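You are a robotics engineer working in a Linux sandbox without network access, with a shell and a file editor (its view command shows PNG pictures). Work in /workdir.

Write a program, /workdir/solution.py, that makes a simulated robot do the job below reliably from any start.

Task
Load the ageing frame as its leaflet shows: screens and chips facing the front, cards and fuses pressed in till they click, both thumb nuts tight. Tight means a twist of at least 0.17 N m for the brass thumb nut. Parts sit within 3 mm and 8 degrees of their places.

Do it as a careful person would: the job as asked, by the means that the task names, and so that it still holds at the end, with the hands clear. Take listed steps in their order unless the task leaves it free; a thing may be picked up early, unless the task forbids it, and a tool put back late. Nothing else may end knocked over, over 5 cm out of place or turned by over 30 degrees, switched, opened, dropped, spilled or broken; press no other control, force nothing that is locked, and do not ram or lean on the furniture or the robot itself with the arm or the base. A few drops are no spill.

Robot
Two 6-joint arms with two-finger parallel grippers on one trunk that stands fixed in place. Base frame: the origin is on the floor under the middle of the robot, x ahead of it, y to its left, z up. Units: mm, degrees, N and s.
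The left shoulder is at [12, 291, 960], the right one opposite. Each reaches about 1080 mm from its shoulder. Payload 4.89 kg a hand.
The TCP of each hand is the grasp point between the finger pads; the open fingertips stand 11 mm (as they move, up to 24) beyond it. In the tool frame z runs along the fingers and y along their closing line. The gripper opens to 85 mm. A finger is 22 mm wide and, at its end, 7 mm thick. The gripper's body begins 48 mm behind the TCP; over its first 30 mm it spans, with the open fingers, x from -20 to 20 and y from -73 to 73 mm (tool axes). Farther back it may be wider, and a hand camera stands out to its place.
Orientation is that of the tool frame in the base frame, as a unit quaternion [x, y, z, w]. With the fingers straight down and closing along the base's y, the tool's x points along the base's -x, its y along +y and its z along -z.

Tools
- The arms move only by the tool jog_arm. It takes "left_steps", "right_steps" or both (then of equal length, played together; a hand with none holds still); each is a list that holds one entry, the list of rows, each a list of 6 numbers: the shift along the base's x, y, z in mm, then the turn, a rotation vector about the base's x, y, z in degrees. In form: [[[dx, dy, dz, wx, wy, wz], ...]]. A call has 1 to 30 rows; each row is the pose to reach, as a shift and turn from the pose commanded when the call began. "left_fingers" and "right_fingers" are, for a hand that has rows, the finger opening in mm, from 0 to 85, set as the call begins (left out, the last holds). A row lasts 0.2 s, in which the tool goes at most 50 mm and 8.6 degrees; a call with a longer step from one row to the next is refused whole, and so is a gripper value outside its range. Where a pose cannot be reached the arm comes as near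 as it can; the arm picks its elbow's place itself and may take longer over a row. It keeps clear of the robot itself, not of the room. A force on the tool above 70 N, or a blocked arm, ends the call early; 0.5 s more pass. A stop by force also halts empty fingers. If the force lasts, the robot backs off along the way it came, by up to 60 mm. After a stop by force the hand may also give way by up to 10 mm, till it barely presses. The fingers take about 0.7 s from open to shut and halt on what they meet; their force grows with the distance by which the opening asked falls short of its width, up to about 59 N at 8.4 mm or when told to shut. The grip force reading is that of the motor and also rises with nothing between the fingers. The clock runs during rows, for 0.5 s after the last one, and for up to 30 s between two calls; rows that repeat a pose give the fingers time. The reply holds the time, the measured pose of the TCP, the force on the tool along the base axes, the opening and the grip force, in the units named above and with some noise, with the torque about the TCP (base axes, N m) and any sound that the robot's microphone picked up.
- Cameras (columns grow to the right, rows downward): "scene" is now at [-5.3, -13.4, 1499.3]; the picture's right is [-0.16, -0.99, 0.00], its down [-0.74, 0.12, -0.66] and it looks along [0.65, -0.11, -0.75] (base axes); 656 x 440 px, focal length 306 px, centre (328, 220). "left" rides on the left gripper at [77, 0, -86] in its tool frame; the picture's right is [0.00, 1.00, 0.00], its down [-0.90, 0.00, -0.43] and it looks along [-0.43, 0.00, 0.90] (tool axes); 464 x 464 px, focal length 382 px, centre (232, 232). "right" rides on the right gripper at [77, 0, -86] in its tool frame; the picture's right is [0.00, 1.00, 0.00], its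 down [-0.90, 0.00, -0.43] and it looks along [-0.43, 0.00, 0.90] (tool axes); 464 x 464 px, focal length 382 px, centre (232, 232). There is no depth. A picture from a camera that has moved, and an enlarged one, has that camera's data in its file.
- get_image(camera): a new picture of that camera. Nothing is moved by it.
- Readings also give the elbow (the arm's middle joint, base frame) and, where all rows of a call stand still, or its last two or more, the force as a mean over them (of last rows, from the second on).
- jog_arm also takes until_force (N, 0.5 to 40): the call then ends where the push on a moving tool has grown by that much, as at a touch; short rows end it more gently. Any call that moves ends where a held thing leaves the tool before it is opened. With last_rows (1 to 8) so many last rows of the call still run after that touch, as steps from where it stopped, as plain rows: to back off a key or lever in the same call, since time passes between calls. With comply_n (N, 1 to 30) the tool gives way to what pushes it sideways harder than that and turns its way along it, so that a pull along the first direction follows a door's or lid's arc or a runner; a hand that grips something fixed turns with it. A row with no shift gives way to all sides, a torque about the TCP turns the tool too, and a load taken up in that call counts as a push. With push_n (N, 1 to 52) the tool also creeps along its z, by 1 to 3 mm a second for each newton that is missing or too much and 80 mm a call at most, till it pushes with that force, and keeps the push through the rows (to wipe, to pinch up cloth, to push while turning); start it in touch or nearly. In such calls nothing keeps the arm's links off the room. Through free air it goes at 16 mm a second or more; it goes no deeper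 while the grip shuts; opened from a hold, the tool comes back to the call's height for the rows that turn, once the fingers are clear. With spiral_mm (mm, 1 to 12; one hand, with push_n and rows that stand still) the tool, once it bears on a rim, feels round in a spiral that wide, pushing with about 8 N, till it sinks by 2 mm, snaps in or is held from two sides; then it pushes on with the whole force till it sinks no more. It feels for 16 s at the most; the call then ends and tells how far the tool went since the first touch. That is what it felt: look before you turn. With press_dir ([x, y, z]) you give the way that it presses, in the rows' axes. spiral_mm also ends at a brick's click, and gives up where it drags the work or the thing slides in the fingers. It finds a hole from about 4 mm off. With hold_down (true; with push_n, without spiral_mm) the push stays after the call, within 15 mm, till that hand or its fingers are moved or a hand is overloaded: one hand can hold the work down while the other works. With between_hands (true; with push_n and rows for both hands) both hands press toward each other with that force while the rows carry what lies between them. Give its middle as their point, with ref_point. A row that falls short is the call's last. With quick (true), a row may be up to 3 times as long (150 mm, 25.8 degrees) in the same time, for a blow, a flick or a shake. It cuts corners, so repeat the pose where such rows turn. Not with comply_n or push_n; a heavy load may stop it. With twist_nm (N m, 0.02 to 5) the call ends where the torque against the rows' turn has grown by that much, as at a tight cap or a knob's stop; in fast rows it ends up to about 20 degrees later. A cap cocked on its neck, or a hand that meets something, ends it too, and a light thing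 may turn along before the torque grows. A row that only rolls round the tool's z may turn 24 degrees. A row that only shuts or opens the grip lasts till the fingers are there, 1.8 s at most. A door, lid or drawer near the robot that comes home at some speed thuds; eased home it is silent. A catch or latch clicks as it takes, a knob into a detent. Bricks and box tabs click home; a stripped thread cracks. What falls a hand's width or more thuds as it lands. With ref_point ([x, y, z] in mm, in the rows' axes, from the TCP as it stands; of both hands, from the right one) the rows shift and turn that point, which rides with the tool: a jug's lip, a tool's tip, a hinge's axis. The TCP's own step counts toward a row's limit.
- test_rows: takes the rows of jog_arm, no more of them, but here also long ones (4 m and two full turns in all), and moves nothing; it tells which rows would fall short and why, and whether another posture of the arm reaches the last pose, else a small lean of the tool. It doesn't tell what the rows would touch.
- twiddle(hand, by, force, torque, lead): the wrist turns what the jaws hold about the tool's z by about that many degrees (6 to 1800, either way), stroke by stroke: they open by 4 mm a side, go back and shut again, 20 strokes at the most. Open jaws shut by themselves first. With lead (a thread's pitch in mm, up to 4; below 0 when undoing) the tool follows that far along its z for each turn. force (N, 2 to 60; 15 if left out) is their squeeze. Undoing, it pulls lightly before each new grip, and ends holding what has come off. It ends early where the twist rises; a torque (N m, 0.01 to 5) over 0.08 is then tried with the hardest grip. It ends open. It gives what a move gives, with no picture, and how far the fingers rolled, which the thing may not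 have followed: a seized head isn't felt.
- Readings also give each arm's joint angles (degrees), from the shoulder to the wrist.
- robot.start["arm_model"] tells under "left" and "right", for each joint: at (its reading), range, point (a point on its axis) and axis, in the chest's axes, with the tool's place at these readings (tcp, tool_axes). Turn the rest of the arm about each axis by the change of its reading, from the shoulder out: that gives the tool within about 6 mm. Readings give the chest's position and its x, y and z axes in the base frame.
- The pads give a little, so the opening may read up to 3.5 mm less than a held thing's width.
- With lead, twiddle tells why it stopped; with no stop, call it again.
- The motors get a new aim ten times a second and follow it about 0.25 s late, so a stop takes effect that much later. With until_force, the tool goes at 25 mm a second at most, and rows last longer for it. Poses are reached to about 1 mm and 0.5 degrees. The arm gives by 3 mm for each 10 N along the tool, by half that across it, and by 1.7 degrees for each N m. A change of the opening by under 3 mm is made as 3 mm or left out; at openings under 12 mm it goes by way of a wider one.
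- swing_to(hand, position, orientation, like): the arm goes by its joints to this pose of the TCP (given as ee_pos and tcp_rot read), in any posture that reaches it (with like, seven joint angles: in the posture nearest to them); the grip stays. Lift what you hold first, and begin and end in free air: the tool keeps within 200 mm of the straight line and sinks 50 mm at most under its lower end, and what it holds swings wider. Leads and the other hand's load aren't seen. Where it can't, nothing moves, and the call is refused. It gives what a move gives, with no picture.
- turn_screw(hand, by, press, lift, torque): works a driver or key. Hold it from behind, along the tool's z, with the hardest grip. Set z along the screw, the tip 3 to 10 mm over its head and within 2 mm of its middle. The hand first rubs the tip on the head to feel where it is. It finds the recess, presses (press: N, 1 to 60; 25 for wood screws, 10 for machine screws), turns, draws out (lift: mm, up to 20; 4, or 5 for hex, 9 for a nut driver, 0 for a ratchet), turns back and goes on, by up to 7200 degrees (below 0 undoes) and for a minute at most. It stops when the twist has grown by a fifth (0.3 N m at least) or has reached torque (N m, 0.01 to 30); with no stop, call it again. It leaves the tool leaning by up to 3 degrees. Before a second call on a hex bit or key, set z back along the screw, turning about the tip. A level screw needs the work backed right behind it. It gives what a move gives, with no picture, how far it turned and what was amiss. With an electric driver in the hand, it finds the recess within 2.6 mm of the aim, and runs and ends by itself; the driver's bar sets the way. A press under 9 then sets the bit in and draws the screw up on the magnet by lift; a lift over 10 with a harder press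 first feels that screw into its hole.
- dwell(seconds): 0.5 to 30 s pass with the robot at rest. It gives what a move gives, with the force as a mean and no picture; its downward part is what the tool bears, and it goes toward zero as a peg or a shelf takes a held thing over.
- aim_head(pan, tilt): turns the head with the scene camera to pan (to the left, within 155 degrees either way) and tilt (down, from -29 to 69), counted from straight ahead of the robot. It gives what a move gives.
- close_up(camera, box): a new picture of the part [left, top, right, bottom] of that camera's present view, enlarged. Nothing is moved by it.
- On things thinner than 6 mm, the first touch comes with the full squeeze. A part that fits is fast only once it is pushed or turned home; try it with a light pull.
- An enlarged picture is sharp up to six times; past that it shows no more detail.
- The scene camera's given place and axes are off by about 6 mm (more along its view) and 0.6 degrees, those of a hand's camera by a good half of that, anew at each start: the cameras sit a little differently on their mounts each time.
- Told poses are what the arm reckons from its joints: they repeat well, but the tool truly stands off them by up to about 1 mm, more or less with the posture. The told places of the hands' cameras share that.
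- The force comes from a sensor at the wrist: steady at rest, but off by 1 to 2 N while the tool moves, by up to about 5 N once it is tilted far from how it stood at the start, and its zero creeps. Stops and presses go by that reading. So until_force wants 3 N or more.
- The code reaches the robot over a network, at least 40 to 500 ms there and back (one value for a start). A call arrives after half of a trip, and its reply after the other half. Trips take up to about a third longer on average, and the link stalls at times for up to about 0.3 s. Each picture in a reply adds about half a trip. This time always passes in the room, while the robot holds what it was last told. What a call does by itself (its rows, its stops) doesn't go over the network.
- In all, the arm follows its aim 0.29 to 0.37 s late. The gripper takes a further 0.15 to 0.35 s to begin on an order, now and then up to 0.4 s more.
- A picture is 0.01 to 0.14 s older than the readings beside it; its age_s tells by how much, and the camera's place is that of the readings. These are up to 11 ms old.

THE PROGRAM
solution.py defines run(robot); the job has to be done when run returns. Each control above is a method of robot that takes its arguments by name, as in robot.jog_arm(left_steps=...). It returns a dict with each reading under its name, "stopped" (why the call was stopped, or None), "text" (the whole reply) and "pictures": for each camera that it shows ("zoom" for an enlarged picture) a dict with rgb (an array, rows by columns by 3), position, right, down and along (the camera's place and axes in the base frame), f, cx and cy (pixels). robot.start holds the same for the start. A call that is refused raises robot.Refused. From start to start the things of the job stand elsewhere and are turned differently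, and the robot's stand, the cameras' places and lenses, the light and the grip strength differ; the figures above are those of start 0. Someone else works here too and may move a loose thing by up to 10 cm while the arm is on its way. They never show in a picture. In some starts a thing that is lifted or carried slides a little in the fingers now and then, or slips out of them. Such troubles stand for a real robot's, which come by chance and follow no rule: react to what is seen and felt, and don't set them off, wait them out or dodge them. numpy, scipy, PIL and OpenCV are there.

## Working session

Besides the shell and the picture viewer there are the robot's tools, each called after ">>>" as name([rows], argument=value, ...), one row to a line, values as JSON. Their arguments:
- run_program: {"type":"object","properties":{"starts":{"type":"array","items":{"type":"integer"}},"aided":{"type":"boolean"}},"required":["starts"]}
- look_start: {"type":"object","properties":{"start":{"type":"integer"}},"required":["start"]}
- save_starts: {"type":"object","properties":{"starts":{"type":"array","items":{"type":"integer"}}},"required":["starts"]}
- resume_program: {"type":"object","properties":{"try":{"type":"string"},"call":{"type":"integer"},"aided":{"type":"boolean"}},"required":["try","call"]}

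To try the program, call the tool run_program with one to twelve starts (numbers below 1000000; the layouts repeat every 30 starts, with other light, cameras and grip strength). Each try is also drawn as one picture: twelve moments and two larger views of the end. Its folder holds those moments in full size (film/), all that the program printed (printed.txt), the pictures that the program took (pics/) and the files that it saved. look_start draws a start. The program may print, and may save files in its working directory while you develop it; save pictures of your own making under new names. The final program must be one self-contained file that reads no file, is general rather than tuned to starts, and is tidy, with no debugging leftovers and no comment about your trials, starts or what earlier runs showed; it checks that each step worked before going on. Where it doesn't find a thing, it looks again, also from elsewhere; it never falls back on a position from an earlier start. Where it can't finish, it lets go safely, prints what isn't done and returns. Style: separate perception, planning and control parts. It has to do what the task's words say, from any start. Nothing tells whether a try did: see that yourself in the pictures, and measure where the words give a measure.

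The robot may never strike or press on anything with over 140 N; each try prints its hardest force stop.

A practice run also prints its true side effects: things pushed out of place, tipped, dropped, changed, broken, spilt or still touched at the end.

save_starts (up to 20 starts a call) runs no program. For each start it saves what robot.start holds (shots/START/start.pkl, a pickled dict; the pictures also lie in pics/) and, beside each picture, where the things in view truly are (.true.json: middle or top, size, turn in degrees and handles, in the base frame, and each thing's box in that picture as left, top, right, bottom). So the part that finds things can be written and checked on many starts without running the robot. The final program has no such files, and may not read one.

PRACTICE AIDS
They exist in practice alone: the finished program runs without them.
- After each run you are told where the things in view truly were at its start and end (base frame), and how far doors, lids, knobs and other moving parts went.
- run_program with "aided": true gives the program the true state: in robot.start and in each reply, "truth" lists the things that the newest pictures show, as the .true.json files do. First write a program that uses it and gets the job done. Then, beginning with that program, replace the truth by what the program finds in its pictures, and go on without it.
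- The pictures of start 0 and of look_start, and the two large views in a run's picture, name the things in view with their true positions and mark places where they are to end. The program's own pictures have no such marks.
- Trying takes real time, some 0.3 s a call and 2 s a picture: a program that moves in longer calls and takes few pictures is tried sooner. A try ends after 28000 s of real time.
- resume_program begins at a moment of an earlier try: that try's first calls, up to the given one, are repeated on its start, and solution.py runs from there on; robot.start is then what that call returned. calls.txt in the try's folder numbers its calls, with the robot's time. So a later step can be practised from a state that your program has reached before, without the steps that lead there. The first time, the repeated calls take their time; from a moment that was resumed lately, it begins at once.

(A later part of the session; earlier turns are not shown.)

```bash
cd /workdir; cat src/00*.py src/10_geometry.py src/20_kit.py
```

```text
"""Loads the ageing frame as its leaflet shows: cards, fuses, clamp bar, thumb nuts, cradles, displays.

Parts of this file: geometry, the kit's dimensions, perception, planning, control, and the job's steps.
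Units are mm, degrees and N. A pose is a 4 x 4 matrix.
"""
import itertools

import cv2
import numpy as np
from scipy import ndimage
from scipy.optimize import least_squares
from scipy.spatial.transform import Rotation

# ======================================================================================================
# Geometry
# ======================================================================================================

X, Y, Z = np.eye(3)


def turn(rotvec):
    """Pose that turns by a rotation vector."""
    result = np.eye(4)
    result[:3, :3] = Rotation.from_rotvec(np.radians(rotvec)).as_matrix()
    return result


def shift(x=0.0, y=0.0, z=0.0):
    result = np.eye(4)
    result[:3, 3] = x, y, z
    return result


def placed(position, yaw=0.0):
    """Upright pose at a position."""
    return shift(*position) @ turn(Z * yaw)


def nudge(six):
    """Pose from a shift and a rotation vector."""
    return shift(*six[:3]) @ turn(six[3:6])


def inverse(pose):
    result = np.eye(4)
    result[:3, :3] = pose[:3, :3].T
    result[:3, 3] = -pose[:3, :3].T @ pose[:3, 3]
    return result


def carry(pose, points):
    return np.asarray(points, float) @ pose[:3, :3].T + pose[:3, 3]


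def rotvec_of(pose):
    return np.degrees(Rotation.from_matrix(pose[:3, :3]).as_rotvec())


def step_between(start, end):
    """Shift and rotation vector, in the base's axes, that lead from one pose to another."""
    return np.r_[end[:3, 3] - start[:3, 3], rotvec_of(end @ inverse(start))]


def stepped(pose, step):
    """The pose after a shift and a turn about its own origin, both in the base's axes."""
    result = turn(step[3:6]) @ pose
    result[:3, 3] = pose[:3, 3] + step[:3]
    return result


def yaw_of(pose):
    return float(np.degrees(np.arctan2(pose[1, 0], pose[0, 0])))


def tilt_of(pose):
    return float(np.degrees(np.arccos(np.clip(pose[2, 2], -1, 1))))


def wrapped(angle, period=360.0):
    return (angle + period / 2) % period - period / 2


def length(vector):
    return float(np.linalg.norm(vector))


def box(xs, ys, zs):
    return np.array(list(itertools.product(xs, ys, zs)), float)


def block(x, y, size_x, size_y, zs):
    return box((x - size_x / 2, x + size_x / 2), (y - size_y / 2, y + size_y / 2), zs)


def cylinder(x, y, radius, zs, corners=24):
    angles = np.arange(corners) * 2 * np.pi / corners
    return np.array([(x + radius * np.cos(a), y + radius * np.sin(a), z) for z in zs for a in angles])


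def carried(pose, solids):
    return [carry(pose, solid) for solid in solids]


def strut(start, end, radius):
    """Box round a round link between two points."""
    along = (end - start) / length(end - start)
    side = np.cross(along, Z if abs(along[2]) < 0.9 else X)
    side /= length(side)
    axes = np.array([along, side, np.cross(along, side)])
    return start + box((-radius, length(end - start) + radius), (-radius, radius), (-radius, radius)) @ axes


def box_frames(solids):
    """Middles, axes and half sizes of boxes that are given by their corners."""
    corners = np.array(solids)
    edges = corners[:, [4, 2, 1]] - corners[:, :1]
    sizes = np.linalg.norm(edges, axis=2)
    return corners.mean(1), edges / sizes[..., None], sizes / 2


def clearance(first, second, enough=30.0):
    """Smallest gap between two sets of boxes, by their separating axes; below 0 where they overlap."""
    if not len(first) or not len(second):
        return enough
    first, second = np.array(first), np.array(second)
    apart = np.maximum(first.min(1)[:, None] - second.max(1), second.min(1) - first.max(1)[:, None])
    a, b = np.nonzero(apart.max(2) < enough)
    if not len(a):
        return enough
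    (middle_a, axes_a, half_a), (middle_b, axes_b, half_b) = box_frames(first[a]), box_frames(second[b])
    crossed = np.cross(axes_a[:, :, None], axes_b[:, None]).reshape(-1, 9, 3)
    sizes = np.linalg.norm(crossed, axis=2, keepdims=True)
    axes = np.concatenate([axes_a, axes_b, np.where(sizes > 0.05, crossed / np.maximum(sizes, 0.05), Z)], 1)
    gaps = np.abs(axes @ (middle_a - middle_b)[..., None])
    for box_axes, half in ((axes_a, half_a), (axes_b, half_b)):
        gaps -= np.abs(axes @ box_axes.transpose(0, 2, 1)) @ half[..., None]
    return float(min(gaps.max(1).min(), enough))


def blocked(eye, points, solids, grown=0.0):
    """Which of the points are hidden from an eye by one of the boxes."""
    hidden = np.zeros(len(points), bool)
    if len(solids):
        rays = points - eye
        just_before = 1 - 1.5 / np.linalg.norm(rays, axis=1)
        for middle, axes, half in zip(*box_frames(solids)):
            origin, heading = axes @ (eye - middle), rays @ axes.T + 1e-9
            first, second = (-half - grown - origin) / heading, (half + grown - origin) / heading
            near, far = np.minimum(first, second).max(1), np.maximum(first, second).min(1)
            hidden |= (near < far) & (near > 0) & (near < just_before)
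    return hidden


def filling(solid, counts=(6, 3, 3)):
    """Points spread through a solid's bounds, clear of its faces."""
    low, high = solid.min(0), solid.max(0)
    return box(*[low[k] + (high[k] - low[k]) * (np.arange(counts[k]) + 1) / (counts[k] + 1) for k in range(3)])
# ======================================================================================================
# The kit and the gripper
# ======================================================================================================
# A part's origin is the middle of its underside as it stands in the frame: x to the right, y to the back.
# The frame's origin is the middle of its top face.

BENCH_HEIGHT = 740.0
FRAME_HEIGHT = 28.0
FRAME_HALF = (146.0, 93.0)
CARD_ROW, FUSE_ROW = 63.3, 23.2
PATTERN_COLUMN = -87.75
CHANNEL_COLUMNS = (-31.8, 12.2, 56.2, 100.2)
SOCKET_HEIGHT = 7.0
STUD_COLUMNS = (-133.0, 133.0)
STUD_SHOULDER, STUD_TOP = 42.0, 61.0
CRADLE_PLACES = ((68.0, -21.0), (-68.0, -21.0), (68.0, -69.0), (-68.0, -69.0))
PEG_OFFSET, PEG_HEIGHT = 54.0, 8.0
CRADLE_SLOT_X, CRADLE_SLOT_FLOOR, CRADLE_TOP = -8.0, 6.0, 16.0
RACK_FLOOR = 4.0

SOCKETS = ([block(PATTERN_COLUMN, CARD_ROW, 59.6, 9.0, (0, SOCKET_HEIGHT))]
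           + [block(x, CARD_ROW, 41.4, 9.0, (0, SOCKET_HEIGHT)) for x in CHANNEL_COLUMNS]
           + [block(x, FUSE_ROW, 24.0, 11.5, (0, SOCKET_HEIGHT)) for x in CHANNEL_COLUMNS])
STUDS = ([block(x, CARD_ROW, 12, 12, (0, STUD_SHOULDER)) for x in STUD_COLUMNS]
         + [block(x, CARD_ROW, 6, 6, (0, STUD_TOP)) for x in STUD_COLUMNS])
PEGS = [block(x + side * PEG_OFFSET, y, 6, 6, (0, PEG_HEIGHT)) for x, y in CRADLE_PLACES for side in (-1, 1)]
FRAME_BODY = block(0, 0, 2 * FRAME_HALF[0], 2 * FRAME_HALF[1], (-FRAME_HEIGHT, 0))

FUSE_HOLDERS = (-51.0, -17.0, 17.0, 51.0)
FUSE_RACK = [block(0, 0, 30, 140, (0, RACK_FLOOR))] + [block(0, y, 26, 13, (0, 11.3)) for y in FUSE_HOLDERS]
LEAFLET_WIDTH, LEAFLET_LEAN = 420.0, 28.0
LEAFLET_SHEET = carry(turn(X * -LEAFLET_LEAN), block(0, 1, LEAFLET_WIDTH, 2, (0, 300)))
LEAFLET = [carry(turn(X * -LEAFLET_LEAN), block(0, 17, LEAFLET_WIDTH + 8, 40, (0, 305))),
           block(0, 100, LEAFLET_WIDTH + 8, 200, (0, 3))]


class Kind:
    """A kind of part.

    coloured holds its solids in the cue's colour, of which the first few (badge) show nothing else;
    plain holds its other solids, and front is a dark patch on its front face.
    """

    def __init__(self, name, cue, count, coloured, plain=(), badge=None, front=None, bulk=None, period=360.0):
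        self.name, self.cue, self.count, self.period = name, cue, count, period
        self.coloured, self.plain, self.front = list(coloured), list(plain), front
        self.badge = self.coloured[:badge]
        self.bulk = bulk or self.coloured + self.plain
        self.spots = np.concatenate([filling(solid) for solid in self.badge])
        self.middle = (self.spots.min(0) + self.spots.max(0)) / 2
        self.height = float(np.concatenate(self.bulk)[:, 2].max())

    def model(self, eye):
        """What an eye at this point of the part's frame can make out, by cue."""
        if self.front is not None and eye[1] < -0.2 * length(eye):
            return {self.cue: self.coloured, "dark": [self.front]}
        return {self.cue: self.coloured}


def card_solids(width):
    return [block(0, 0, width - 0.7, 7.7, (34.1, 44)), block(0, 0, width, 1.9, (0, 34.1))]


PATTERN_CARD = Kind("blue pattern card", "blue", 1, card_solids(52.0), badge=1, period=180.0)
DRIVER_CARD = Kind("green driver card", "green", 4, card_solids(34.0), badge=1, period=180.0)
FUSE = Kind("fuse", "purple", 4, [block(0, 0, 19, 5, (7, 19))],
            [block(x, 0, 5.2, 0.8, (0, 7)) for x in (-4.6, 4.6)], period=180.0)
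BAR = Kind("clamp bar", "red", 1, [block(0, 0, 286, 16, (0, 8))], period=180.0)
NUT = Kind("thumb nut", "brass", 2, [cylinder(0, 0, 11.9, (4, 14), 14)], bulk=[block(0, 0, 22, 22, (0, 14))],
           period=360.0 / 14)
CRADLE = Kind("cradle", "brown", 4, [block(0, 0, 122, 20, (0, 5)), box((-46, 30), (-10, 10), (4, CRADLE_TOP))],
              [box((33, 47), (-10, -2.5), (5, 52))])
DISPLAY = Kind("display", "red", 4, [box((-32.8, -20.7), (-1.3, -1.1), (48, 60))],
               [block(0, 0, 65.6, 2.3, (0, 48.5)), box((32.8, 50.5), (-1, 1), (14, 43))],
               front=box((-33, 33), (-1.2, -1.1), (0.7, 48)))
KINDS = (PATTERN_CARD, DRIVER_CARD, FUSE, BAR, NUT, CRADLE, DISPLAY)
CARDS = (PATTERN_CARD, DRIVER_CARD)

# The piece of rack that a card or a display stands in, in the part's frame.
HOLDERS = {PATTERN_CARD: [block(0, 0, 64, 36, (-RACK_FLOOR, 0)), block(0, 0, 60, 9, (0, 8))],
           DRIVER_CARD: [block(0, 0, 64, 36, (-RACK_FLOOR, 0)), block(0, 0, 42, 9, (0, 8))],
           DISPLAY: [block(0, 0, 80, 34, (-RACK_FLOOR, 0)), block(0, 0, 76, 10, (0, 10))]}


class Seat:
    """A part's place in the frame. entry is how far above it the part first meets its socket or pin."""

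    def __init__(self, name, kind, place, entry):
        self.name, self.kind, self.place, self.entry = name, kind, shift(*place), entry
        self.thing = None

    def poses(self, frame):
        spins = {FUSE: (0, 180), BAR: (0, 180), NUT: range(0, 360, 45)}.get(self.kind, (0,))
        return [frame @ self.place @ turn(Z * spin) for spin in spins]


def leaflet_steps():
    """The seats, in the leaflet's order."""
    channels = list(enumerate(CHANNEL_COLUMNS, 1))
    places = list(enumerate(CRADLE_PLACES, 1))
    return ([Seat("pattern card", PATTERN_CARD, (PATTERN_COLUMN, CARD_ROW, 0), SOCKET_HEIGHT)]
            + [Seat(f"driver card {k}", DRIVER_CARD, (x, CARD_ROW, 0), SOCKET_HEIGHT) for k, x in channels]
            + [Seat(f"fuse {k}", FUSE, (x, FUSE_ROW, 0.4), SOCKET_HEIGHT - 0.4) for k, x in channels]
            + [Seat("clamp bar", BAR, (0, CARD_ROW, 44.5), 16.0)]
            + [Seat(f"thumb nut {k}", NUT, (x, CARD_ROW, 52.5), 8.0) for k, x in enumerate(STUD_COLUMNS, 1)]
            + [Seat(f"cradle {k}", CRADLE, (x, y, 0), PEG_HEIGHT) for k, (x, y) in places]
            + [Seat(f"display {k}", DISPLAY, (x + CRADLE_SLOT_X, y, CRADLE_SLOT_FLOOR), CRADLE_TOP - CRADLE_SLOT_FLOOR)
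               for k, (x, y) in places])


FINGERS_DOWN = turn(Y * 180.0)
CAMERA_ON_TOOL = shift(77.0, 0, -86.0) @ turn(Y * -25.5) @ turn(Z * 90.0)
WIDE_OPEN = 85.0


def tip_reach(opening):
    """How far the fingertips stand beyond the TCP."""
    return float(np.interp(opening, (0, 20, 30, 40, 60, 85), (24, 24, 23.4, 22.5, 19, 11)))


def finger_solids(opening):
    tip, inner = tip_reach(opening), opening / 2
    return [box((-half, half), (side * (inner + near), side * (inner + far)), (tip - back, tip - front))
            for side in (-1, 1)
            for half, near, far, front, back in ((11, 0, 7.5, 0, 38), (7.5, 7, 14, 5, 40), (14, 0, 31, 38, 56))]


def hand_solids(opening):
    """Boxes round the fingers, their links, the gripper's body, its camera and the wrist, in the tool's frame."""
    tip = tip_reach(opening)
    links = min(opening / 2 + 46, 76)
    return finger_solids(opening) + [
        block(0, 0, 39, 2 * links, (tip - 74, tip - 54)), block(0, 0, 39, 2 * max(links, 66), (-100, tip - 74)),
        block(0, 0, 78, 78, (-200, -82)), block(0, 0, 100, 100, (-300, -200)),
        box((-58, -30), (-20, 20), (-108, -68)), box((36, 102), (-15, 15), (-125, -82))]cat: 'src/00*.py': No such file or directory
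```

```bash
cd /workdir; cat src/30_outline.py src/40_finding.py
```

```text
# ======================================================================================================
# Perception
# ======================================================================================================

HUES = {"red": (0.0, 11.0), "brown": (21.0, 9.5), "brass": (41.0, 9.0),
        "green": (134.0, 30.0), "blue": (-138.0, 22.0), "purple": (-85.0, 26.0)}
EDGE_STEP = 0.15


def white_balanced(rgb):
    """Scales the colour channels so that the greyish parts of the picture are grey."""
    pixels = rgb[::4, ::4].reshape(-1, 3)
    level, gain = pixels.mean(1), np.ones(3, np.float32)
    for limit in (0.25, 0.12):
        greyish = (np.ptp(pixels * gain, axis=1) < limit * (level + 10)) & (level > 40) & (level < 235)
        if greyish.sum() > 100:
            gain = pixels[greyish].mean() / pixels[greyish].mean(0)
    return rgb * gain


def cue_image(rgb, name):
    """Picture that is high on things of one colour, or on light or dark things."""
    if name in ("light", "dark"):
        return np.log(rgb.mean(2) + 10) * (1 if name == "light" else -1)
    red, green, blue = np.moveaxis(rgb, 2, 0)
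    a, b = red - (green + blue) / 2, 0.866 * (green - blue)
    hue, width = HUES[name]
    strength = np.clip((np.hypot(a, b) / (rgb.max(2) + 8) - 0.08) / 0.27, 0, 1)
    return strength * np.exp(-(wrapped(np.degrees(np.arctan2(b, a)) - hue) / width) ** 4)


def stitched(pictures):
    """One picture from enlarged parts of a camera's view; the first is the top left, the last the bottom right."""
    first, last = pictures[0], pictures[-1]
    size = np.round(np.add(np.shape(last["rgb"])[1::-1], (first["cx"] - last["cx"], first["cy"] - last["cy"])))
    rgb = np.zeros((int(size[1]), int(size[0]), 3), np.uint8)
    for part in pictures:
        grow = first["f"] / part["f"]
        onto = np.array([[grow, 0, first["cx"] - 0.5 - grow * (part["cx"] - 0.5)],
                         [0, grow, first["cy"] - 0.5 - grow * (part["cy"] - 0.5)]])
        left, top = np.maximum(np.round(onto[:, 2]), 0).astype(int)
        rgb[top:, left:] = cv2.warpAffine(np.asarray(part["rgb"], np.uint8), onto, rgb.shape[1::-1],
                                          borderMode=cv2.BORDER_REPLICATE)[top:, left:]
    return dict(first, rgb=rgb)


class View:
    """A picture with its camera: x to the picture's right, y down, z along the line of sight.

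    mount corrects the camera's told place; blind holds boxes round the robot, which may be in the way.
    """

    def __init__(self, picture, mount=None, blind=()):
        self.rgb = white_balanced(cv2.GaussianBlur(np.asarray(picture["rgb"], np.float32), (0, 0), 0.8))
        axes = np.column_stack([picture[name] for name in ("right", "down", "along")])
        self.told = np.eye(4)
        self.told[:3, :3] = Rotation.from_matrix(axes).as_matrix()
        self.told[:3, 3] = picture["position"]
        self.pose = self.told if mount is None else self.told @ mount
        self.f = float(picture["f"])
        self.centre = np.array([picture["cx"], picture["cy"]], float)
        self.size = np.array(self.rgb.shape[1::-1])
        self.blind = list(blind)
        self.cues = {}

    @property
    def eye(self):
        return self.pose[:3, 3]

    def project(self, points, pose=None):
        """Pixel coordinates, with the middle of the first pixel at (0, 0)."""
        pose = self.pose if pose is None else pose
        local = (np.asarray(points, float) - pose[:3, 3]) @ pose[:3, :3]
        return self.centre - 0.5 + self.f * local[..., :2] / np.maximum(local[..., 2:], 1.0)

    def on_plane(self, pixels, height):
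        """Where the rays of these pixels meet a level plane."""
        slopes = (np.asarray(pixels, float) + 0.5 - self.centre) / self.f
        rays = np.concatenate([slopes, np.ones(slopes.shape[:-1] + (1,))], -1) @ self.pose[:3, :3].T
        return self.eye + rays * (height - self.eye[2]) / np.minimum(rays[..., 2:], -1e-3)

    def scale_at(self, point):
        """Pixels per mm at a point."""
        return self.f / max(float((point - self.eye) @ self.pose[:3, 2]), 1.0)

    def shows(self, pixels, margin=2.0):
        return np.all((pixels > margin) & (pixels < self.size - 1 - margin), -1)

    def sees(self, points, hiding=()):
        """Which points lie in the picture with nothing in front of them."""
        return (self.shows(self.project(points), 4.0) & ~blocked(self.eye, points, self.blind, 1.0)
                & ~blocked(self.eye, points, hiding))

    def blind_spots(self, height):
        """Mask of the pixels where the robot hides a level plane."""
        if "blind" not in self.cues:
            columns, rows = np.meshgrid(*(np.arange(2, size, 4) for size in self.size))
            points = self.on_plane(np.column_stack([columns.ravel(), rows.ravel()]), height)
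            mask = blocked(self.eye, points, self.blind, 1.0).reshape(rows.shape).astype(np.uint8)
            self.cues["blind"] = cv2.resize(mask, tuple(self.size), interpolation=cv2.INTER_NEAREST) > 0
        return self.cues["blind"]

    def cue(self, name):
        if name not in self.cues:
            self.cues[name] = cue_image(self.rgb, name).astype(np.float32)
        return self.cues[name]

    def hull(self, solid):
        """Corners of a convex solid's outline, as indices and as pixels."""
        pixels = self.project(solid)
        order = cv2.convexHull(pixels.astype(np.float32), returnPoints=False).ravel()
        return order, pixels[order]

    def silhouette(self, solids):
        mask = np.zeros(self.rgb.shape[:2], np.uint8)
        for solid in solids:
            corners = np.clip(self.hull(solid)[1], -4000, 4000)
            cv2.fillConvexPoly(mask, np.round(corners * 16).astype(np.int32), 1, shift=4)
        return mask > 0


def sample(image, pixels):
    return ndimage.map_coordinates(image, [pixels[..., 1], pixels[..., 0]], order=1, mode="nearest")


def outward_normals(corners):
    sides = np.roll(corners, -1, 0) - corners
    normals = np.column_stack([sides[:, 1], -sides[:, 0]])
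    return normals / np.maximum(np.linalg.norm(normals, axis=1, keepdims=True), 1e-9)


def within(corners, pixels, margin):
    normals = outward_normals(corners)
    return np.all(pixels @ normals.T - np.sum(corners * normals, 1) < margin, 1)


def outline_samples(view, solids, spacing=4.0):
    """Points on the joint outline of convex solids, and the outline's normal at each in the picture."""
    hulls = [view.hull(solid) for solid in solids]
    points, directions = [np.zeros((0, 3))], [np.zeros((0, 2))]
    for k, (order, corners) in enumerate(hulls):
        following, normals = np.roll(np.arange(len(order)), -1), outward_normals(corners)
        spans = np.linalg.norm(corners[following] - corners, axis=1)
        if cv2.contourArea(corners.astype(np.float32)) < spans.sum():
            continue
        counts = np.clip(np.round(spans / spacing), 1, 60).astype(int) * (spans > 1.0)
        side = np.repeat(np.arange(len(order)), counts)
        share = np.concatenate([(np.arange(n) + 0.5) / max(n, 1) for n in counts])[:, None]
        along = (1 - share) * solids[k][order[side]] + share * solids[k][order[following[side]]]
        outside = view.project(along) + 1.5 * normals[side]
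        keep = np.ones(len(side), bool)
        for j, (_, other) in enumerate(hulls):
            if j != k:
                keep &= ~within(other, outside, 0.5)
        points.append(along[keep])
        directions.append(normals[side][keep])
    return np.concatenate(points), np.concatenate(directions)


def steepest_fall(profiles, offsets, weights):
    """Offset and size of the steepest fall in each profile; the offsets lie half a pixel apart."""
    fall = profiles[:, :-4] - profiles[:, 4:]
    best = np.argmax(fall[:, 1:-1] * weights[3:-3], 1) + 1
    rows = np.arange(len(best))
    before, peak, after = fall[rows, best - 1], fall[rows, best], fall[rows, best + 1]
    fraction = np.clip(0.5 * (before - after) / np.minimum(before - 2 * peak + after, -1e-6), -1, 1)
    return offsets[2:-2][best] + 0.5 * fraction, peak


def find_edges(view, cue, pixels, normals, reach):
    """Looks along each normal for the place where the cue falls. Gives its offset and whether it is clear."""
    across = normals[:, None, ::-1] * (1, -1)

    def profiles(image, middles, offsets):
        lines = middles[:, None] + offsets[None, :, None] * normals[:, None]
        return sum(sample(image, lines + k * across) for k in (-1.2, 0.0, 1.2)) / 3

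    offsets = np.arange(-reach - 2.0, reach + 2.01, 0.5)
    rough, fall = steepest_fall(profiles(view.cue(cue), pixels, offsets), offsets,
                                np.exp(-0.5 * (offsets / (reach + 1.0)) ** 2))
    offsets = np.arange(-3.5, 3.51, 0.5)
    colours = np.stack([profiles(view.rgb[..., c], pixels + rough[:, None] * normals, offsets)
                        for c in range(3)], -1)
    contrast = colours[:, :4].mean(1) - colours[:, -4:].mean(1)
    fine, _ = steepest_fall(np.einsum("nkc,nc->nk", colours, contrast), offsets, np.ones(len(offsets)))
    return rough + fine, fall > EDGE_STEP


class Fit:
    """Result of an outline fit: its values and pose, the share of the outline that was found, and how much was."""

    def __init__(self, values, pose, support=0.0, count=0):
        self.values, self.pose, self.support, self.count = values, pose, support, count


def fit_outline(views, model, pose_at, spread, reaches, hiding=(), camera=None, start=None):
    """Moves a model till its outline lies on the edges in the pictures.

    model(eye) gives the convex solids to look for, by cue, from an eye in the model's own frame.
    pose_at(values) gives its pose, and camera(values, view) that of a camera which depends on the values too.
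    spread is how far each value may lie from 0; reaches are the search ranges in mm, one for each round.
    """
    spread = np.asarray(spread, float)
    values, fit = np.zeros(len(spread)) if start is None else start, None
    for reach in reaches:
        pose, marks, sought = pose_at(values), [], 0
        for view in views:
            if camera:
                view.pose = camera(values, view)
            for cue, solids in model(carry(inverse(pose), view.eye)).items():
                points, normals = outline_samples(view, carried(pose, solids))
                seen = view.sees(points, hiding)
                if not seen.any():
                    continue
                points, normals = points[seen], normals[seen]
                pixels, scale = view.project(points), view.scale_at(points.mean(0))
                offsets, clear = find_edges(view, cue, pixels, normals, max(reach * scale, 2.0))
                targets = np.sum(pixels * normals, 1) + offsets
                marks.append((view, carry(inverse(pose), points[clear]), normals[clear], targets[clear], scale))
                sought += len(points)
        if sum(len(mark[1]) for mark in marks) < 10:
            return Fit(values, pose, 0.0, sought)

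        def misses(trial):
            moved = pose_at(trial)
            return np.concatenate([
                (np.sum(view.project(carry(moved, own), camera(trial, view) if camera else None) * normals, 1)
                 - targets) / scale for view, own, normals, targets, scale in marks])

        tolerance = max(0.25 * reach, 0.2)
        miss = misses(values)
        slopes = np.column_stack([(misses(values + 0.01 * unit) - miss) / 0.01 for unit in np.eye(len(values))])
        for _ in range(4):
            weights = 1 / (1 + (miss / tolerance) ** 2) / (4 * tolerance) ** 2
            values = values - np.linalg.solve(slopes.T @ (slopes * weights[:, None]) + np.diag(spread ** -2.0),
                                              slopes.T @ (weights * miss) + values / spread ** 2)
            miss = misses(values)
        fit = Fit(values, pose_at(values), float(np.sum(np.abs(miss) < 0.7)) / sought, sought)
    if camera:
        for view in views:
            view.pose = camera(values, view)
    return fit
def from_above(views, points):
    """Brightness at a grid of points on a plane, as the mean over the views that show each."""
    total, weight = np.zeros(points.shape[:2]), np.full(points.shape[:2], 1e-3)
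    for view in views:
        pixels = view.project(points).astype(np.float32)
        open_sight = (~view.blind_spots(points[0, 0, 2])).astype(np.float32)
        seen = cv2.remap(open_sight, pixels, None, cv2.INTER_LINEAR)
        total += seen * cv2.remap(view.cue("light") - np.median(view.cue("light")), pixels, None, cv2.INTER_LINEAR)
        weight += seen
    return (total / weight).astype(np.float32)


def find_frame(views, centre, radius, yaws, cell):
    """Rough pose of the frame: matches its white top and black sockets in the view from above."""
    def cells(half):
        return np.arange(-half, half + 0.1, cell)

    xs, ys = np.meshgrid(cells(FRAME_HALF[0] + 12), cells(FRAME_HALF[1] + 12))
    template = np.where((abs(xs) < FRAME_HALF[0]) & (abs(ys) < FRAME_HALF[1]), 0.0, -0.7)
    for socket in SOCKETS:
        low, high = socket.min(0), socket.max(0)
        template[(xs > low[0]) & (xs < high[0]) & (ys > low[1]) & (ys < high[1])] = -1.5
    template = cv2.GaussianBlur(template.astype(np.float32), (0, 0), 1.0)
    xs, ys = np.meshgrid(cells(FRAME_HALF[0] + 12 + radius), cells(FRAME_HALF[1] + 12 + radius))
    grid = np.stack([xs, ys, np.full(xs.shape, 3.0)], -1)
    best_score, best_pose = -1.0, None
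    for yaw in yaws:
        pose = placed(centre, yaw)
        matches = cv2.matchTemplate(from_above(views, carry(pose, grid)), template, cv2.TM_CCOEFF_NORMED)
        _, score, _, (column, row) = cv2.minMaxLoc(matches)
        if score > best_score:
            best_score, best_pose = score, pose @ shift(column * cell - radius, row * cell - radius)
    return best_pose, best_score


def calibrate_on_frame(views, frame, frame_spread, mount_spread, hiding, mount_shift=(0, 0, 0)):
    """Fits the frame's pose, and the error of a camera's told place, to the sockets' outlines."""
    fit = fit_outline(views, lambda eye: {"dark": SOCKETS}, lambda values: frame @ placed(values[:3], values[3]),
                      np.r_[frame_spread, np.repeat(mount_spread, 3)], (7, 5, 4, 3, 2, 1, 1), hiding,
                      lambda values, view: view.told @ nudge(values[4:]), np.r_[np.zeros(4), mount_shift, np.zeros(3)])
    return fit, nudge(fit.values[4:])


def find_fuse_rack(view, bench, cell=2.0):
    """Pose of the fuses' rack: a narrow white plate on the bench, square to the frame."""
    low, high = bench.AREA.min(0), bench.AREA.max(0)
    xs, ys = np.meshgrid(np.arange(low[0], high[0], cell), np.arange(low[1], 150, cell))
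    ground = bench.ground
    above = from_above([view], carry(ground, np.stack([xs, ys, np.full(xs.shape, RACK_FLOOR)], -1)))
    half = FUSE_RACK[0].max(0)[:2]
    across, along = np.meshgrid(*(np.arange(-size - 10, size + 10.1, cell) for size in half))
    template = ((abs(across) < half[0]) & (abs(along) < half[1])).astype(np.float32)
    matches = cv2.matchTemplate(np.clip(above, 0, 0.35), template, cv2.TM_CCOEFF_NORMED)
    _, score, _, (column, row) = cv2.minMaxLoc(matches)
    rough = ground @ shift(low[0] + column * cell + half[0] + 10, low[1] + row * cell + half[1] + 10)
    log('fuse rack', bench.local(rough[:3, 3]), score)  #dev
    return refine_fuse_rack([view], rough, bench.obstacles()).pose if score > 0.4 else None


def refine_fuse_rack(views, rack, hiding):
    return fit_outline(views, lambda eye: {"light": FUSE_RACK}, lambda values: rack @ placed((*values[:2], 0), values[2]),
                       (3, 3, 0.3), (4, 3, 2, 1), hiding)


def find_leaflet(view, bench):
    """Pose of the leaflet that stands behind the frame, by the step in brightness along its lower edges."""
    half, lean = LEAFLET_WIDTH / 2, turn(X * -LEAFLET_LEAN)
    edges = [(np.linspace((-half, 0, 0), (half, 0, 0), 30), Z)]
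    edges += [(np.linspace((side * half, 0, 5), (side * half, 0, 70), 8), -side * X) for side in (-1, 1)]
    offsets = box(np.arange(-150, 150, 4.0), np.arange(130, 330, 3.0), [0]) @ bench.ground[:3, :3].T
    best_score, best_pose = 0.0, None
    for yaw in np.arange(-9, 9.1, 1.5):
        pose, score = bench.ground @ turn(Z * yaw), 0.0
        for points, inward in edges:
            inside, outside = (sample(view.cue("light"), view.project(offsets[:, None] + carry(pose @ lean, each)))
                               for each in (points + 3.5 * inward, points - 3.5 * inward))
            score = score + np.clip(inside - outside, -0.3, 0.3).mean(1) * (1.0 if inward is Z else 0.4)
        if score.max() > best_score:
            best_score, best_pose = score.max(), shift(*offsets[score.argmax()]) @ pose
    log('leaflet', bench.local(best_pose[:3, 3]), yaw_of(best_pose), best_score)  #dev
    return best_pose if best_score > 0.2 else None


def stands_in_holder(kind, pose):
    return (kind in HOLDERS or kind is FUSE) and tilt_of(pose) < 30


def match_part(view, kind, evidence, anchor, stances, bench):
    """Best place for a part round a pixel. evidence is 1 on its colour, -1 off it and 0 where hidden."""
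    best_score, best_pose = -1.0, None
    for stance in stances:
        rise = carry(stance, kind.middle)[2]
        spot = view.on_plane(anchor, bench.height + rise)
        if not stands_in_holder(kind, stance):
            spot = view.on_plane(anchor, bench.support(spot) + rise)
        pose = shift(*(spot - carry(stance, kind.middle))) @ stance
        outlines = [view.hull(solid)[1] for solid in carried(pose, kind.coloured)]
        low, high = np.concatenate(outlines).min(0), np.concatenate(outlines).max(0)
        coarse = max(1, int(length(high - low) / 70))
        border = max(2, int(2.5 * view.scale_at(spot) / coarse))
        corner = np.floor(low / coarse).astype(int) - border
        body = np.zeros(np.ceil(high / coarse).astype(int)[::-1] + border + 1 - corner[::-1], np.uint8)
        for k, outline in enumerate(outlines):
            cv2.fillConvexPoly(body, np.round(((outline + 0.5) / coarse - 0.5 - corner) * 16).astype(np.int32), 1,
                               shift=4)
            if k < len(kind.badge):
                badge = body.copy()
        ring = cv2.dilate(body, np.ones((2 * border + 1,) * 2, np.uint8)) - body
        template = (badge / max(badge.sum(), 1) - 0.4 * ring / max(ring.sum(), 1)).astype(np.float32)
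        slack = int(0.6 * max(body.shape))
        to_window = np.array([[1 / coarse, 0, 0.5 / coarse - 0.5 - corner[0] + slack],
                              [0, 1 / coarse, 0.5 / coarse - 0.5 - corner[1] + slack]])
        window = cv2.warpAffine(evidence, to_window, (body.shape[1] + 2 * slack, body.shape[0] + 2 * slack))
        _, score, _, peak = cv2.minMaxLoc(cv2.matchTemplate(window, template, cv2.TM_CCORR))
        if score / 1.4 > best_score:
            found = view.on_plane(anchor + (np.array(peak) - slack) * coarse, spot[2])
            best_score, best_pose = score / 1.4, shift(*(found - spot)) @ pose
    return best_pose, best_score


def find_parts(view, kind, bench, known):
    """Rough poses of the parts of one kind that a picture shows besides the known solids, with their scores."""
    hidden = view.blind_spots(bench.height) | ndimage.binary_dilation(view.silhouette(known), iterations=2)
    colour = (view.cue(kind.cue) > 0.5) & ~hidden
    evidence = np.where(hidden, 0, np.where(colour, 1, -1)).astype(np.float32)
    sides = np.sort(np.ptp(np.concatenate(kind.badge), axis=0))
    face = sides[2] * sides[1]
    labels = ndimage.label(colour)[0]
    blobs = [np.argwhere(labels[window] == k + 1)[:, ::-1] + (window[1].start, window[0].start)
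             for k, window in enumerate(ndimage.find_objects(labels))]
    found = []
    for pixels in sorted(blobs, key=len, reverse=True)[:40]:
        for _ in range(kind.count):
            pixels = pixels[evidence[pixels[:, 1], pixels[:, 0]] > 0]
            if len(pixels) < 10:
                break
            anchor = pixels[np.argmin(np.linalg.norm(pixels - pixels.mean(0), axis=1))].astype(float)
            spot = view.on_plane(anchor, bench.height + kind.middle[2])
            area = len(pixels) / view.scale_at(spot) ** 2
            if not 0.15 * face < area < 16 * face or not bench.is_work_area(view, spot):
                break
            pose, score = match_part(view, kind, evidence, anchor, bench.stances(kind, spot), bench)
            if score < 0.5:
                break
            found.append((pose, score))
            evidence[cv2.dilate(view.silhouette(carried(pose, kind.coloured)).astype(np.uint8), np.ones((3, 3))) > 0] = 0
    return found


def refine_part(views, kind, pose, pivot, spread, hiding=(), reaches=(5, 3, 2, 1, 1), start=None):
    """Fits a part's exact pose. spread is the doubt about its shift and turn along the pivot's axes."""
    in_pivot = inverse(pivot) @ pose
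    return fit_outline(views, kind.model, lambda values: pivot @ nudge(values) @ in_pivot, spread, reaches,
                       list(hiding) + (carried(pose, kind.plain) if kind is CRADLE else []), start=start)


def brightness(view, points):
    seen = view.sees(points)
    return float(np.median(sample(view.cue("light"), view.project(points[seen])))) if seen.any() else np.nan


def facing(view, kind, pose):
    """How well a picture shows what tells a part's ends apart: a cradle's dark post, a fuse's two blades."""
    levels = [brightness(view, carry(pose, filling(solid))) for solid in kind.plain]
    if kind is CRADLE:
        return -levels[0]
    between = brightness(view, carry(pose, filling(block(0, 0, 2, 0.8, (0, 6)))))
    beyond = [brightness(view, carry(pose @ shift(z=-8), filling(solid))) for solid in kind.plain]
    return min(abs(level - between) + abs(level - other) for level, other in zip(levels, beyond))


def resting_pose(views, kind, rough, hiding):
    """Exact pose of a part that rests somewhere, with its ends told apart."""
    upright = tilt_of(rough) < 45
    spread = (5, 5, 0.2, 0.2, 0.2, 6) if upright else (5, 5, 0.5, 3, 3, 8)
    if kind in (PATTERN_CARD, DRIVER_CARD, DISPLAY) and upright:
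        spread = (5, 5, 0.2, 2.5, 0.5, 1.5)
    options = [rough]
    if kind is CRADLE:
        options.append(rough @ turn(Z * 180))
    if kind is FUSE and not upright:
        options.append(rough @ shift(*kind.middle) @ turn(Y * 180) @ shift(*-kind.middle))
    pivot = placed(carry(rough, kind.middle), yaw_of(rough))
    fits = [refine_part(views, kind, option, pivot, spread, hiding) for option in options]
    if len(fits) > 1:
        lead = np.nansum([facing(view, kind, fits[1].pose) - facing(view, kind, fits[0].pose) for view in views])
        if lead + fits[1].support - fits[0].support > 0:
            return fits[1]
    return fits[0]
```

```bash
cd /workdir; cat src/45_bench.py src/50_kinematics.py src/52_grips.py src/55_routes.py src/57_planner.py
```

```text
class Thing:
    """One part, where it was last seen."""

    def __init__(self, kind, pose, score=1.0):
        self.kind, self.pose, self.score = kind, pose, score
        self.fitted = False
        self.inspected = False
        self.failures = 0

    @property
    def middle(self):
        return carry(self.pose, self.kind.middle)

    @property
    def lies(self):
        return tilt_of(self.pose) > 30

    def solids(self):
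        return carried(self.pose, self.kind.bulk)


class Bench:
    """What is known of the bench: the frame, the racks, the leaflet and the parts.

    AREA is where parts are looked for, round the frame. The hands stay high over the bench to its right,
    which belongs to another kit, and over the whole of its back as long as the leaflet's place isn't known.
    """

    AREA = np.array([(-430, -240, 0), (320, -240, 0), (320, 440, 0), (-430, 440, 0)], float)
    NEIGHBOUR = [box((325, 900), (-260, 440), (0, 170)), box((280, 900), (190, 440), (0, 300))]
    BACK = [box((-260, 280), (180, 440), (0, 300))]

    def __init__(self, frame):
        self.frame = frame
        self.things, self.holders = [], []
        self.fuse_rack = self.leaflet = None

    @property
    def ground(self):
        """The frame's pose, let down onto the bench."""
        return self.frame @ shift(z=-FRAME_HEIGHT)

    @property
    def height(self):
        return self.frame[2, 3] - FRAME_HEIGHT

    def local(self, point):
        return carry(inverse(self.frame), point)

    def racks(self):
        solids = [solid for kind, pose in self.holders for solid in carried(pose, HOLDERS[kind])]
        return solids + ([] if self.fuse_rack is None else carried(self.fuse_rack, FUSE_RACK))

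    def obstacles(self, but=(), unknown=False):
        """Boxes round everything but these things; with unknown, also round the places to stay out of."""
        solids = carried(self.frame, [block(0, 0, 3000, 3000, (-FRAME_HEIGHT - 40, -FRAME_HEIGHT)), FRAME_BODY]
                         + SOCKETS + STUDS + PEGS) + self.racks()
        if self.leaflet is not None:
            solids += carried(self.leaflet, LEAFLET)
        if unknown:
            solids += carried(self.ground, self.NEIGHBOUR + (self.BACK if self.leaflet is None else []))
        return solids + [solid for thing in self.things if thing not in but for solid in thing.solids()]

    def support(self, point):
        """Height of the bench, the frame or the rack's plate under a point."""
        plates = [carry(pose, HOLDERS[kind][0]) for kind, pose in self.holders] + [carry(self.frame, FRAME_BODY)]
        if self.fuse_rack is not None:
            plates.append(carry(self.fuse_rack, FUSE_RACK[0]))
        middles, axes, halves = box_frames(plates)
        under = np.all(np.abs(np.einsum("nkc,nc->nk", axes, point - middles))[:, :2] < halves[:, :2], 1)
        return float(np.max((middles + halves)[under, 2], initial=self.height))

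    def is_work_area(self, view, point):
        """Whether a point lies on the kit's part of the bench, and isn't seen as a picture on the leaflet."""
        place = self.local(point)[:2]
        hiding = carried(self.ground, self.BACK) if self.leaflet is None else carried(self.leaflet, LEAFLET[:1])
        return (np.all((place > self.AREA[0, :2]) & (place < self.AREA[2, :2]))
                and not blocked(view.eye, point[None], hiding)[0])

    def stances(self, kind, point):
        """Ways in which a part may rest near a point, as poses over the surface that bears it."""
        square = turn(Z * yaw_of(self.frame))
        if kind in HOLDERS:
            return [square @ shift(z=RACK_FLOOR)]
        if kind is NUT:
            return [np.eye(4)]
        step = {BAR: 2.0, CRADLE: 6.0, FUSE: 12.0}[kind]
        spins = [square @ turn(Z * yaw) for yaw in np.arange(0, kind.period, step)]
        if kind is not FUSE:
            return spins
        lying = [spin @ shift(z=2.5) @ turn(X * 90.0) for spin in spins]
        at_holder = self.fuse_rack is None or any(
            length((carry(self.fuse_rack, (0, y, 0)) - point)[:2]) < 12 for y in FUSE_HOLDERS)
        return lying + ([square @ shift(z=RACK_FLOOR + 0.7)] if at_holder else [])

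    def loose(self, kind):
        return [thing for thing in self.things if thing.kind is kind and not thing.fitted]

    def agreement(self, view, thing):
        """What share of a part is in sight, and on what share of that its colour shows."""
        points = carry(thing.pose, thing.kind.spots)
        seen = view.sees(points, self.obstacles([thing]))
        if thing.kind is DISPLAY and abs(carry(inverse(thing.pose), view.eye)[1]) < 0.12 * length(view.eye - points[0]):
            seen[:] = False
        shown = sample(view.cue(thing.kind.cue), view.project(points[seen])) > 0.4
        return float(seen.mean()), float(shown.sum() / max(len(shown), 1))

    def update(self, view, kinds=KINDS):
        """Takes in what a picture shows of the loose parts: drops those that are gone, and adds new ones."""
        for kind in kinds:
            for thing in self.loose(kind):
                in_sight, shown = self.agreement(view, thing)
                if in_sight > 0.3 and shown < 0.4:
                    log('gone', kind.name, self.local(thing.middle), in_sight, shown)  #dev
                    self.things.remove(thing)
            missing = kind.count - sum(thing.kind is kind for thing in self.things)
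            if missing <= 0:
                continue
            known = [solid for thing in self.things if thing.kind.cue == kind.cue
                     for solid in carried(thing.pose, thing.kind.coloured)]
            found = []
            for rough, score in find_parts(view, kind, self, known):
                fit = resting_pose([view], kind, rough, self.obstacles())
                found.append(Thing(kind, fit.pose if fit.support > 0.3 else rough, score + fit.support))
                log('found', kind.name, self.local(found[-1].middle), yaw_of(fit.pose), tilt_of(fit.pose), 'score', score, fit.support)  #dev
            self.things += [thing for thing in sorted(found, key=lambda each: -each.score) if thing.score > 1.0][:missing]

    def note_holder(self, thing):
        """Notes the piece of rack that a card or a display stands in."""
        if thing.kind in HOLDERS and not thing.lies and thing.pose[2, 3] < self.height + 2 * RACK_FLOOR:
            pose = placed(thing.pose[:3, 3], yaw_of(self.frame))
            self.holders = [each for each in self.holders if length(each[1][:3, 3] - pose[:3, 3]) > 15]
            self.holders.append((thing.kind, pose))
# ======================================================================================================
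# Planning
# ======================================================================================================

class Chain:
    """An arm's kinematics, from the model that the robot gives at its start."""

    ELBOW_RESERVE, END_RESERVE = 9.0, 7.0

    def __init__(self, start, side):
        model = start["arm_model"][side]
        chest = np.eye(4)
        chest[:3, :3], chest[:3, 3] = np.array(start["chest axes"]).T, start["chest position"]
        self.used = [k for k, (low, high) in enumerate(model["range"]) if high > low]
        self.home = np.array(model["at"])[self.used]
        self.limits = np.array(model["range"])[self.used]
        self.points = carry(chest, np.array(model["point"])[self.used])
        self.axes = np.array(model["axis"])[self.used] @ chest[:3, :3].T
        self.axes /= np.linalg.norm(self.axes, axis=1, keepdims=True)
        self.crosses = [np.cross(np.eye(3), axis) for axis in self.axes]
        tool = shift(*model["tcp"])
        tool[:3, :3] = Rotation.from_matrix(np.array(model["tool_axes"]).T).as_matrix()
        self.tool = chest @ tool

    def forward(self, joints):
        """The tool's pose, and each joint's point and axis."""
        pose, link, points, axes = np.eye(4), np.eye(4), [], []
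        for point, axis, cross, angle in zip(self.points, self.axes, self.crosses, np.radians(joints - self.home)):
            points.append(pose[:3, :3] @ point + pose[:3, 3])
            axes.append(pose[:3, :3] @ axis)
            link[:3, :3] = np.eye(3) + np.sin(angle) * cross + (1 - np.cos(angle)) * cross @ cross
            link[:3, 3] = point - link[:3, :3] @ point
            pose = pose @ link
        return pose @ self.tool, np.array(points), np.array(axes)

    def solids(self, joints):
        """Boxes round the arm's links from the shoulder to the wrist."""
        _, points, axes = self.forward(joints)
        elbow = points[2] + axes[2] * ((points[1] - points[2]) @ axes[2])
        return [strut(points[1], elbow, 62), strut(points[2], points[3], 48),
                strut(points[3], points[4], 48), strut(points[4], points[5], 46)]

    def bearing(self, point):
        return float(np.degrees(np.arctan2(*(point - self.points[0])[1::-1])))

    def solve(self, target, relaxed=False):
        """Joint angles for a pose in the arm's usual posture, or None if it isn't comfortably in reach."""
        reserve = 0.3 if relaxed else 1.0
        wrist = carry(target, (0, 0, -242))
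        if length(wrist - self.points[0]) > 960:
            return None
        joints = self.home.copy()
        joints[0] += self.axes[0, 2] * (self.bearing(wrist) - self.bearing(self.tool[:3, 3]))
        relative = inverse(self.forward(joints)[0]) @ target
        roll = np.degrees(np.arctan2(relative[1, 0] - relative[0, 1], relative[0, 0] + relative[1, 1]))
        joints[5] += roll * np.sign(self.axes[5] @ self.tool[:3, 2])
        for _ in range(30):
            pose, points, axes = self.forward(joints)
            miss = step_between(pose, target) * (1, 1, 1, 4, 4, 4)
            if length(miss) < 0.3:
                joints[5] = wrapped(joints[5])
                room = np.minimum(joints - self.limits[:, 0], self.limits[:, 1] - joints)
                usual = room[2] > reserve * self.ELBOW_RESERVE and abs(joints[4] - 90) < 80 - 10 * reserve
                return joints if usual and room.min() > reserve * self.END_RESERVE else None
            slopes = np.hstack([np.radians(np.cross(axes, pose[:3, 3] - points)), 4 * axes]).T
            change = np.linalg.solve(slopes.T @ slopes + 0.003 * np.eye(6), slopes.T @ miss)
            joints += change * min(1.0, 25 / np.abs(change).max())
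            joints[2] = max(joints[2], 3.0)
        return None
class Grip:
    """A way to hold a part: pose is the tool's pose in the part's frame.

    The fingers close on point, along the part's y when spin is 0, and reach past it by bite. A lean
    above 0 raises the camera's side; aside moves the pads toward the camera.
    """

    def __init__(self, point, spin, lean, bite, width, play=5.0, cost=0.0, aside=0.0):
        self.pose = (shift(*point) @ turn(Z * spin) @ turn(Y * lean) @ FINGERS_DOWN
                     @ shift(aside, 0, bite - tip_reach(width)))
        self.width, self.opening, self.cost = width, width + 2 * play, cost
        self.label = (tuple(point), spin, lean, play)  #dev


def grips_for(kind):
    faces, edges = (0, 180), (90, -90)
    leans = (0, 10, -10, 20, -20, 28, -28, 35, -35, 42, -42)
    if kind in (PATTERN_CARD, DRIVER_CARD):
        width = float(np.ptp(kind.coloured[1][:, 0]))
        return ([Grip((0, 0, 39), spin, lean, 8, 8, 4.5) for spin in faces for lean in leans]
                + [Grip((0, 0, 39), spin, lean, 7, width, 4, 3.0) for spin in edges for lean in leans])
    if kind is FUSE:
        return ([Grip((0, 0, 14), spin, lean, 4.5 - abs(lean) / 9, 5, 4) for spin in faces for lean in leans[:5]]
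                + [Grip((0, 0, 14), spin, lean, 4.5 - abs(lean) / 9, 19, 3, 1.0)
                   for spin in edges for lean in leans[:7]])
    if kind is BAR:
        return [Grip((x, 0, 1), spin, 0, 0, 16, 5, abs(x) / 20) for spin in faces for x in (0, 30, -30, 60, -60)]
    if kind is NUT:
        return [Grip((0, 0, 4.5), spin, 0, 0, 23.5, 5) for spin in range(0, 360, 30)]
    if kind is CRADLE:
        return [Grip((x, 0, 9), spin, lean, 6.5 - abs(lean) / 6, 20, 4, abs(x) / 20)
                for spin in faces for x in (0, -25) for lean in leans[:7]]
    return [Grip((2, 0, 38), spin, lean, 8, 2.3, 5.5) for spin in faces for lean in leans[:7]]


def hover_pose(tool, distance=55.0):
    """Pose short of a grip, from which the hand's camera has the part in its middle."""
    return tool @ shift(z=-distance)


def viewpoint(camera_seat, point, attitude, distance):
    """Pose of a tool with this attitude whose camera looks at a point from a distance."""
    return shift(*point) @ attitude @ shift(*-carry(camera_seat, Z * distance))
def paced(poses, stride):
    """Rows along the straight stretches between poses, none longer than the stride or than the arm can turn."""
    steps = [step_between(start, end) for start, end in zip(poses, poses[1:])]
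    ends = np.cumsum([0.0] + [max(length(step[:3]) / stride, length(step[3:]) / 8.0, 1e-6) for step in steps])
    rows = []
    for mark in np.linspace(0, ends[-1], int(np.ceil(ends[-1])) + 1)[1:]:
        k = min(int(np.searchsorted(ends, mark)), len(steps)) - 1
        rows.append(stepped(poses[k], steps[k] * (mark - ends[k]) / (ends[k + 1] - ends[k])))
    return rows


def raised(pose, height):
    return shift(z=height) @ pose


def find_route(chain, start, end, carrying, obstacles, margin=15.0):
    """Poses that lead from start to end at the lowest height where the tool's boxes stay clear, or None."""
    def lifted(pose, level):
        rise = max(level - pose[2, 3], 0.0)
        inward = (chain.points[0] - pose[:3, 3]) * (1, 1, 0)
        for share in (0.0, 0.4, 1.0):
            via = shift(*(Z * rise + share * rise * inward / length(inward))) @ pose
            joints = chain.solve(via, relaxed=True)
            if joints is not None:
                return via, joints
        return None, None

    needed = min(margin, *(clearance(carried(pose, carrying), obstacles) - 1.0 for pose in (start, end)))
    lowest = min(start[2, 3], end[2, 3])
    for level in lowest + np.array([0, 25, 50, 80, 120, 170, 230, 300]):
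        (up, first), (over, last) = lifted(start, level), lifted(end, level)
        if up is None or over is None:
            continue
        count = int(max(length(up[:3, 3] - over[:3, 3]) / 15, np.abs(last - first).max() / 6)) + 1
        joints = [first + (last - first) * k / count for k in range(1, count)]
        across = [chain.forward(each)[0] for each in joints]
        if all(clearance(carried(pose, carrying) + chain.solids(each), obstacles) >= needed
               for pose, each in zip(across, joints)):
            return [up] + across + [over, end]
    return None
class Move:
    """One part's trip in one hand, to its seat or to a rest on the way."""

    def __init__(self, thing, arm, grip, target, seat, cost):
        self.thing, self.arm, self.grip, self.target, self.seat, self.cost = thing, arm, grip, target, seat, cost


class Planner:
    """Chooses the arm and the grip for a part. arms need only have their kinematic chain."""

    def __init__(self, bench, arms):
        self.bench, self.arms = bench, arms

    def holding_cost(self, arm, grip, pose, obstacles):
        """How awkward it is to hold a part at a pose with a grip; infinite where it is out of reach or too tight."""
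        tool = pose @ grip.pose
        lean = 180.0 - tilt_of(tool)
        if lean > 62:
            return np.inf
        hand = hand_solids(grip.opening)
        if clearance(carried(tool, finger_solids(grip.width) + hand), obstacles, 1.0) < 0.3:
            return np.inf
        way = [solid for distance in (20, 40, 60) for solid in carried(hover_pose(tool, distance), hand)]
        gap = min(clearance(carried(raised(tool, 3), hand), obstacles, 3.0), clearance(way, obstacles, 3.0))
        joints = arm.chain.solve(tool) if gap > 0.5 else None
        if joints is None or arm.chain.solve(raised(tool, 40), relaxed=True) is None:
            return np.inf
        if clearance(arm.chain.solids(joints), obstacles, 5.0) < 5.0:
            return np.inf
        camera_low = max(-tool[2, 0], 0.0)
        return lean / 12 + 3 * camera_low + (3.0 - gap) + max(0.0, 25 - joints[2]) / 12

    def best_move(self, things, seat):
        """The cheapest way to bring one of these parts to a seat in one go, or None."""
        best = None
        for thing in things:
            obstacles = self.bench.obstacles([thing])
            for penalty, arm in zip((0.0, 2.5), self.arms):
                for grip in grips_for(thing.kind):
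                    limit = best.cost if best else np.inf
                    cost = penalty + grip.cost
                    if cost + (180.0 - tilt_of(thing.pose @ grip.pose)) / 12 >= limit:
                        continue
                    cost += self.holding_cost(arm, grip, thing.pose, obstacles)
                    for target in seat.poses(self.bench.frame) if cost < limit else ():
                        total = cost + self.holding_cost(arm, grip, target, obstacles)
                        if total < (best.cost if best else np.inf):
                            best = Move(thing, arm, grip, target, seat, total)
                            if total == cost:
                                break
        return best
```

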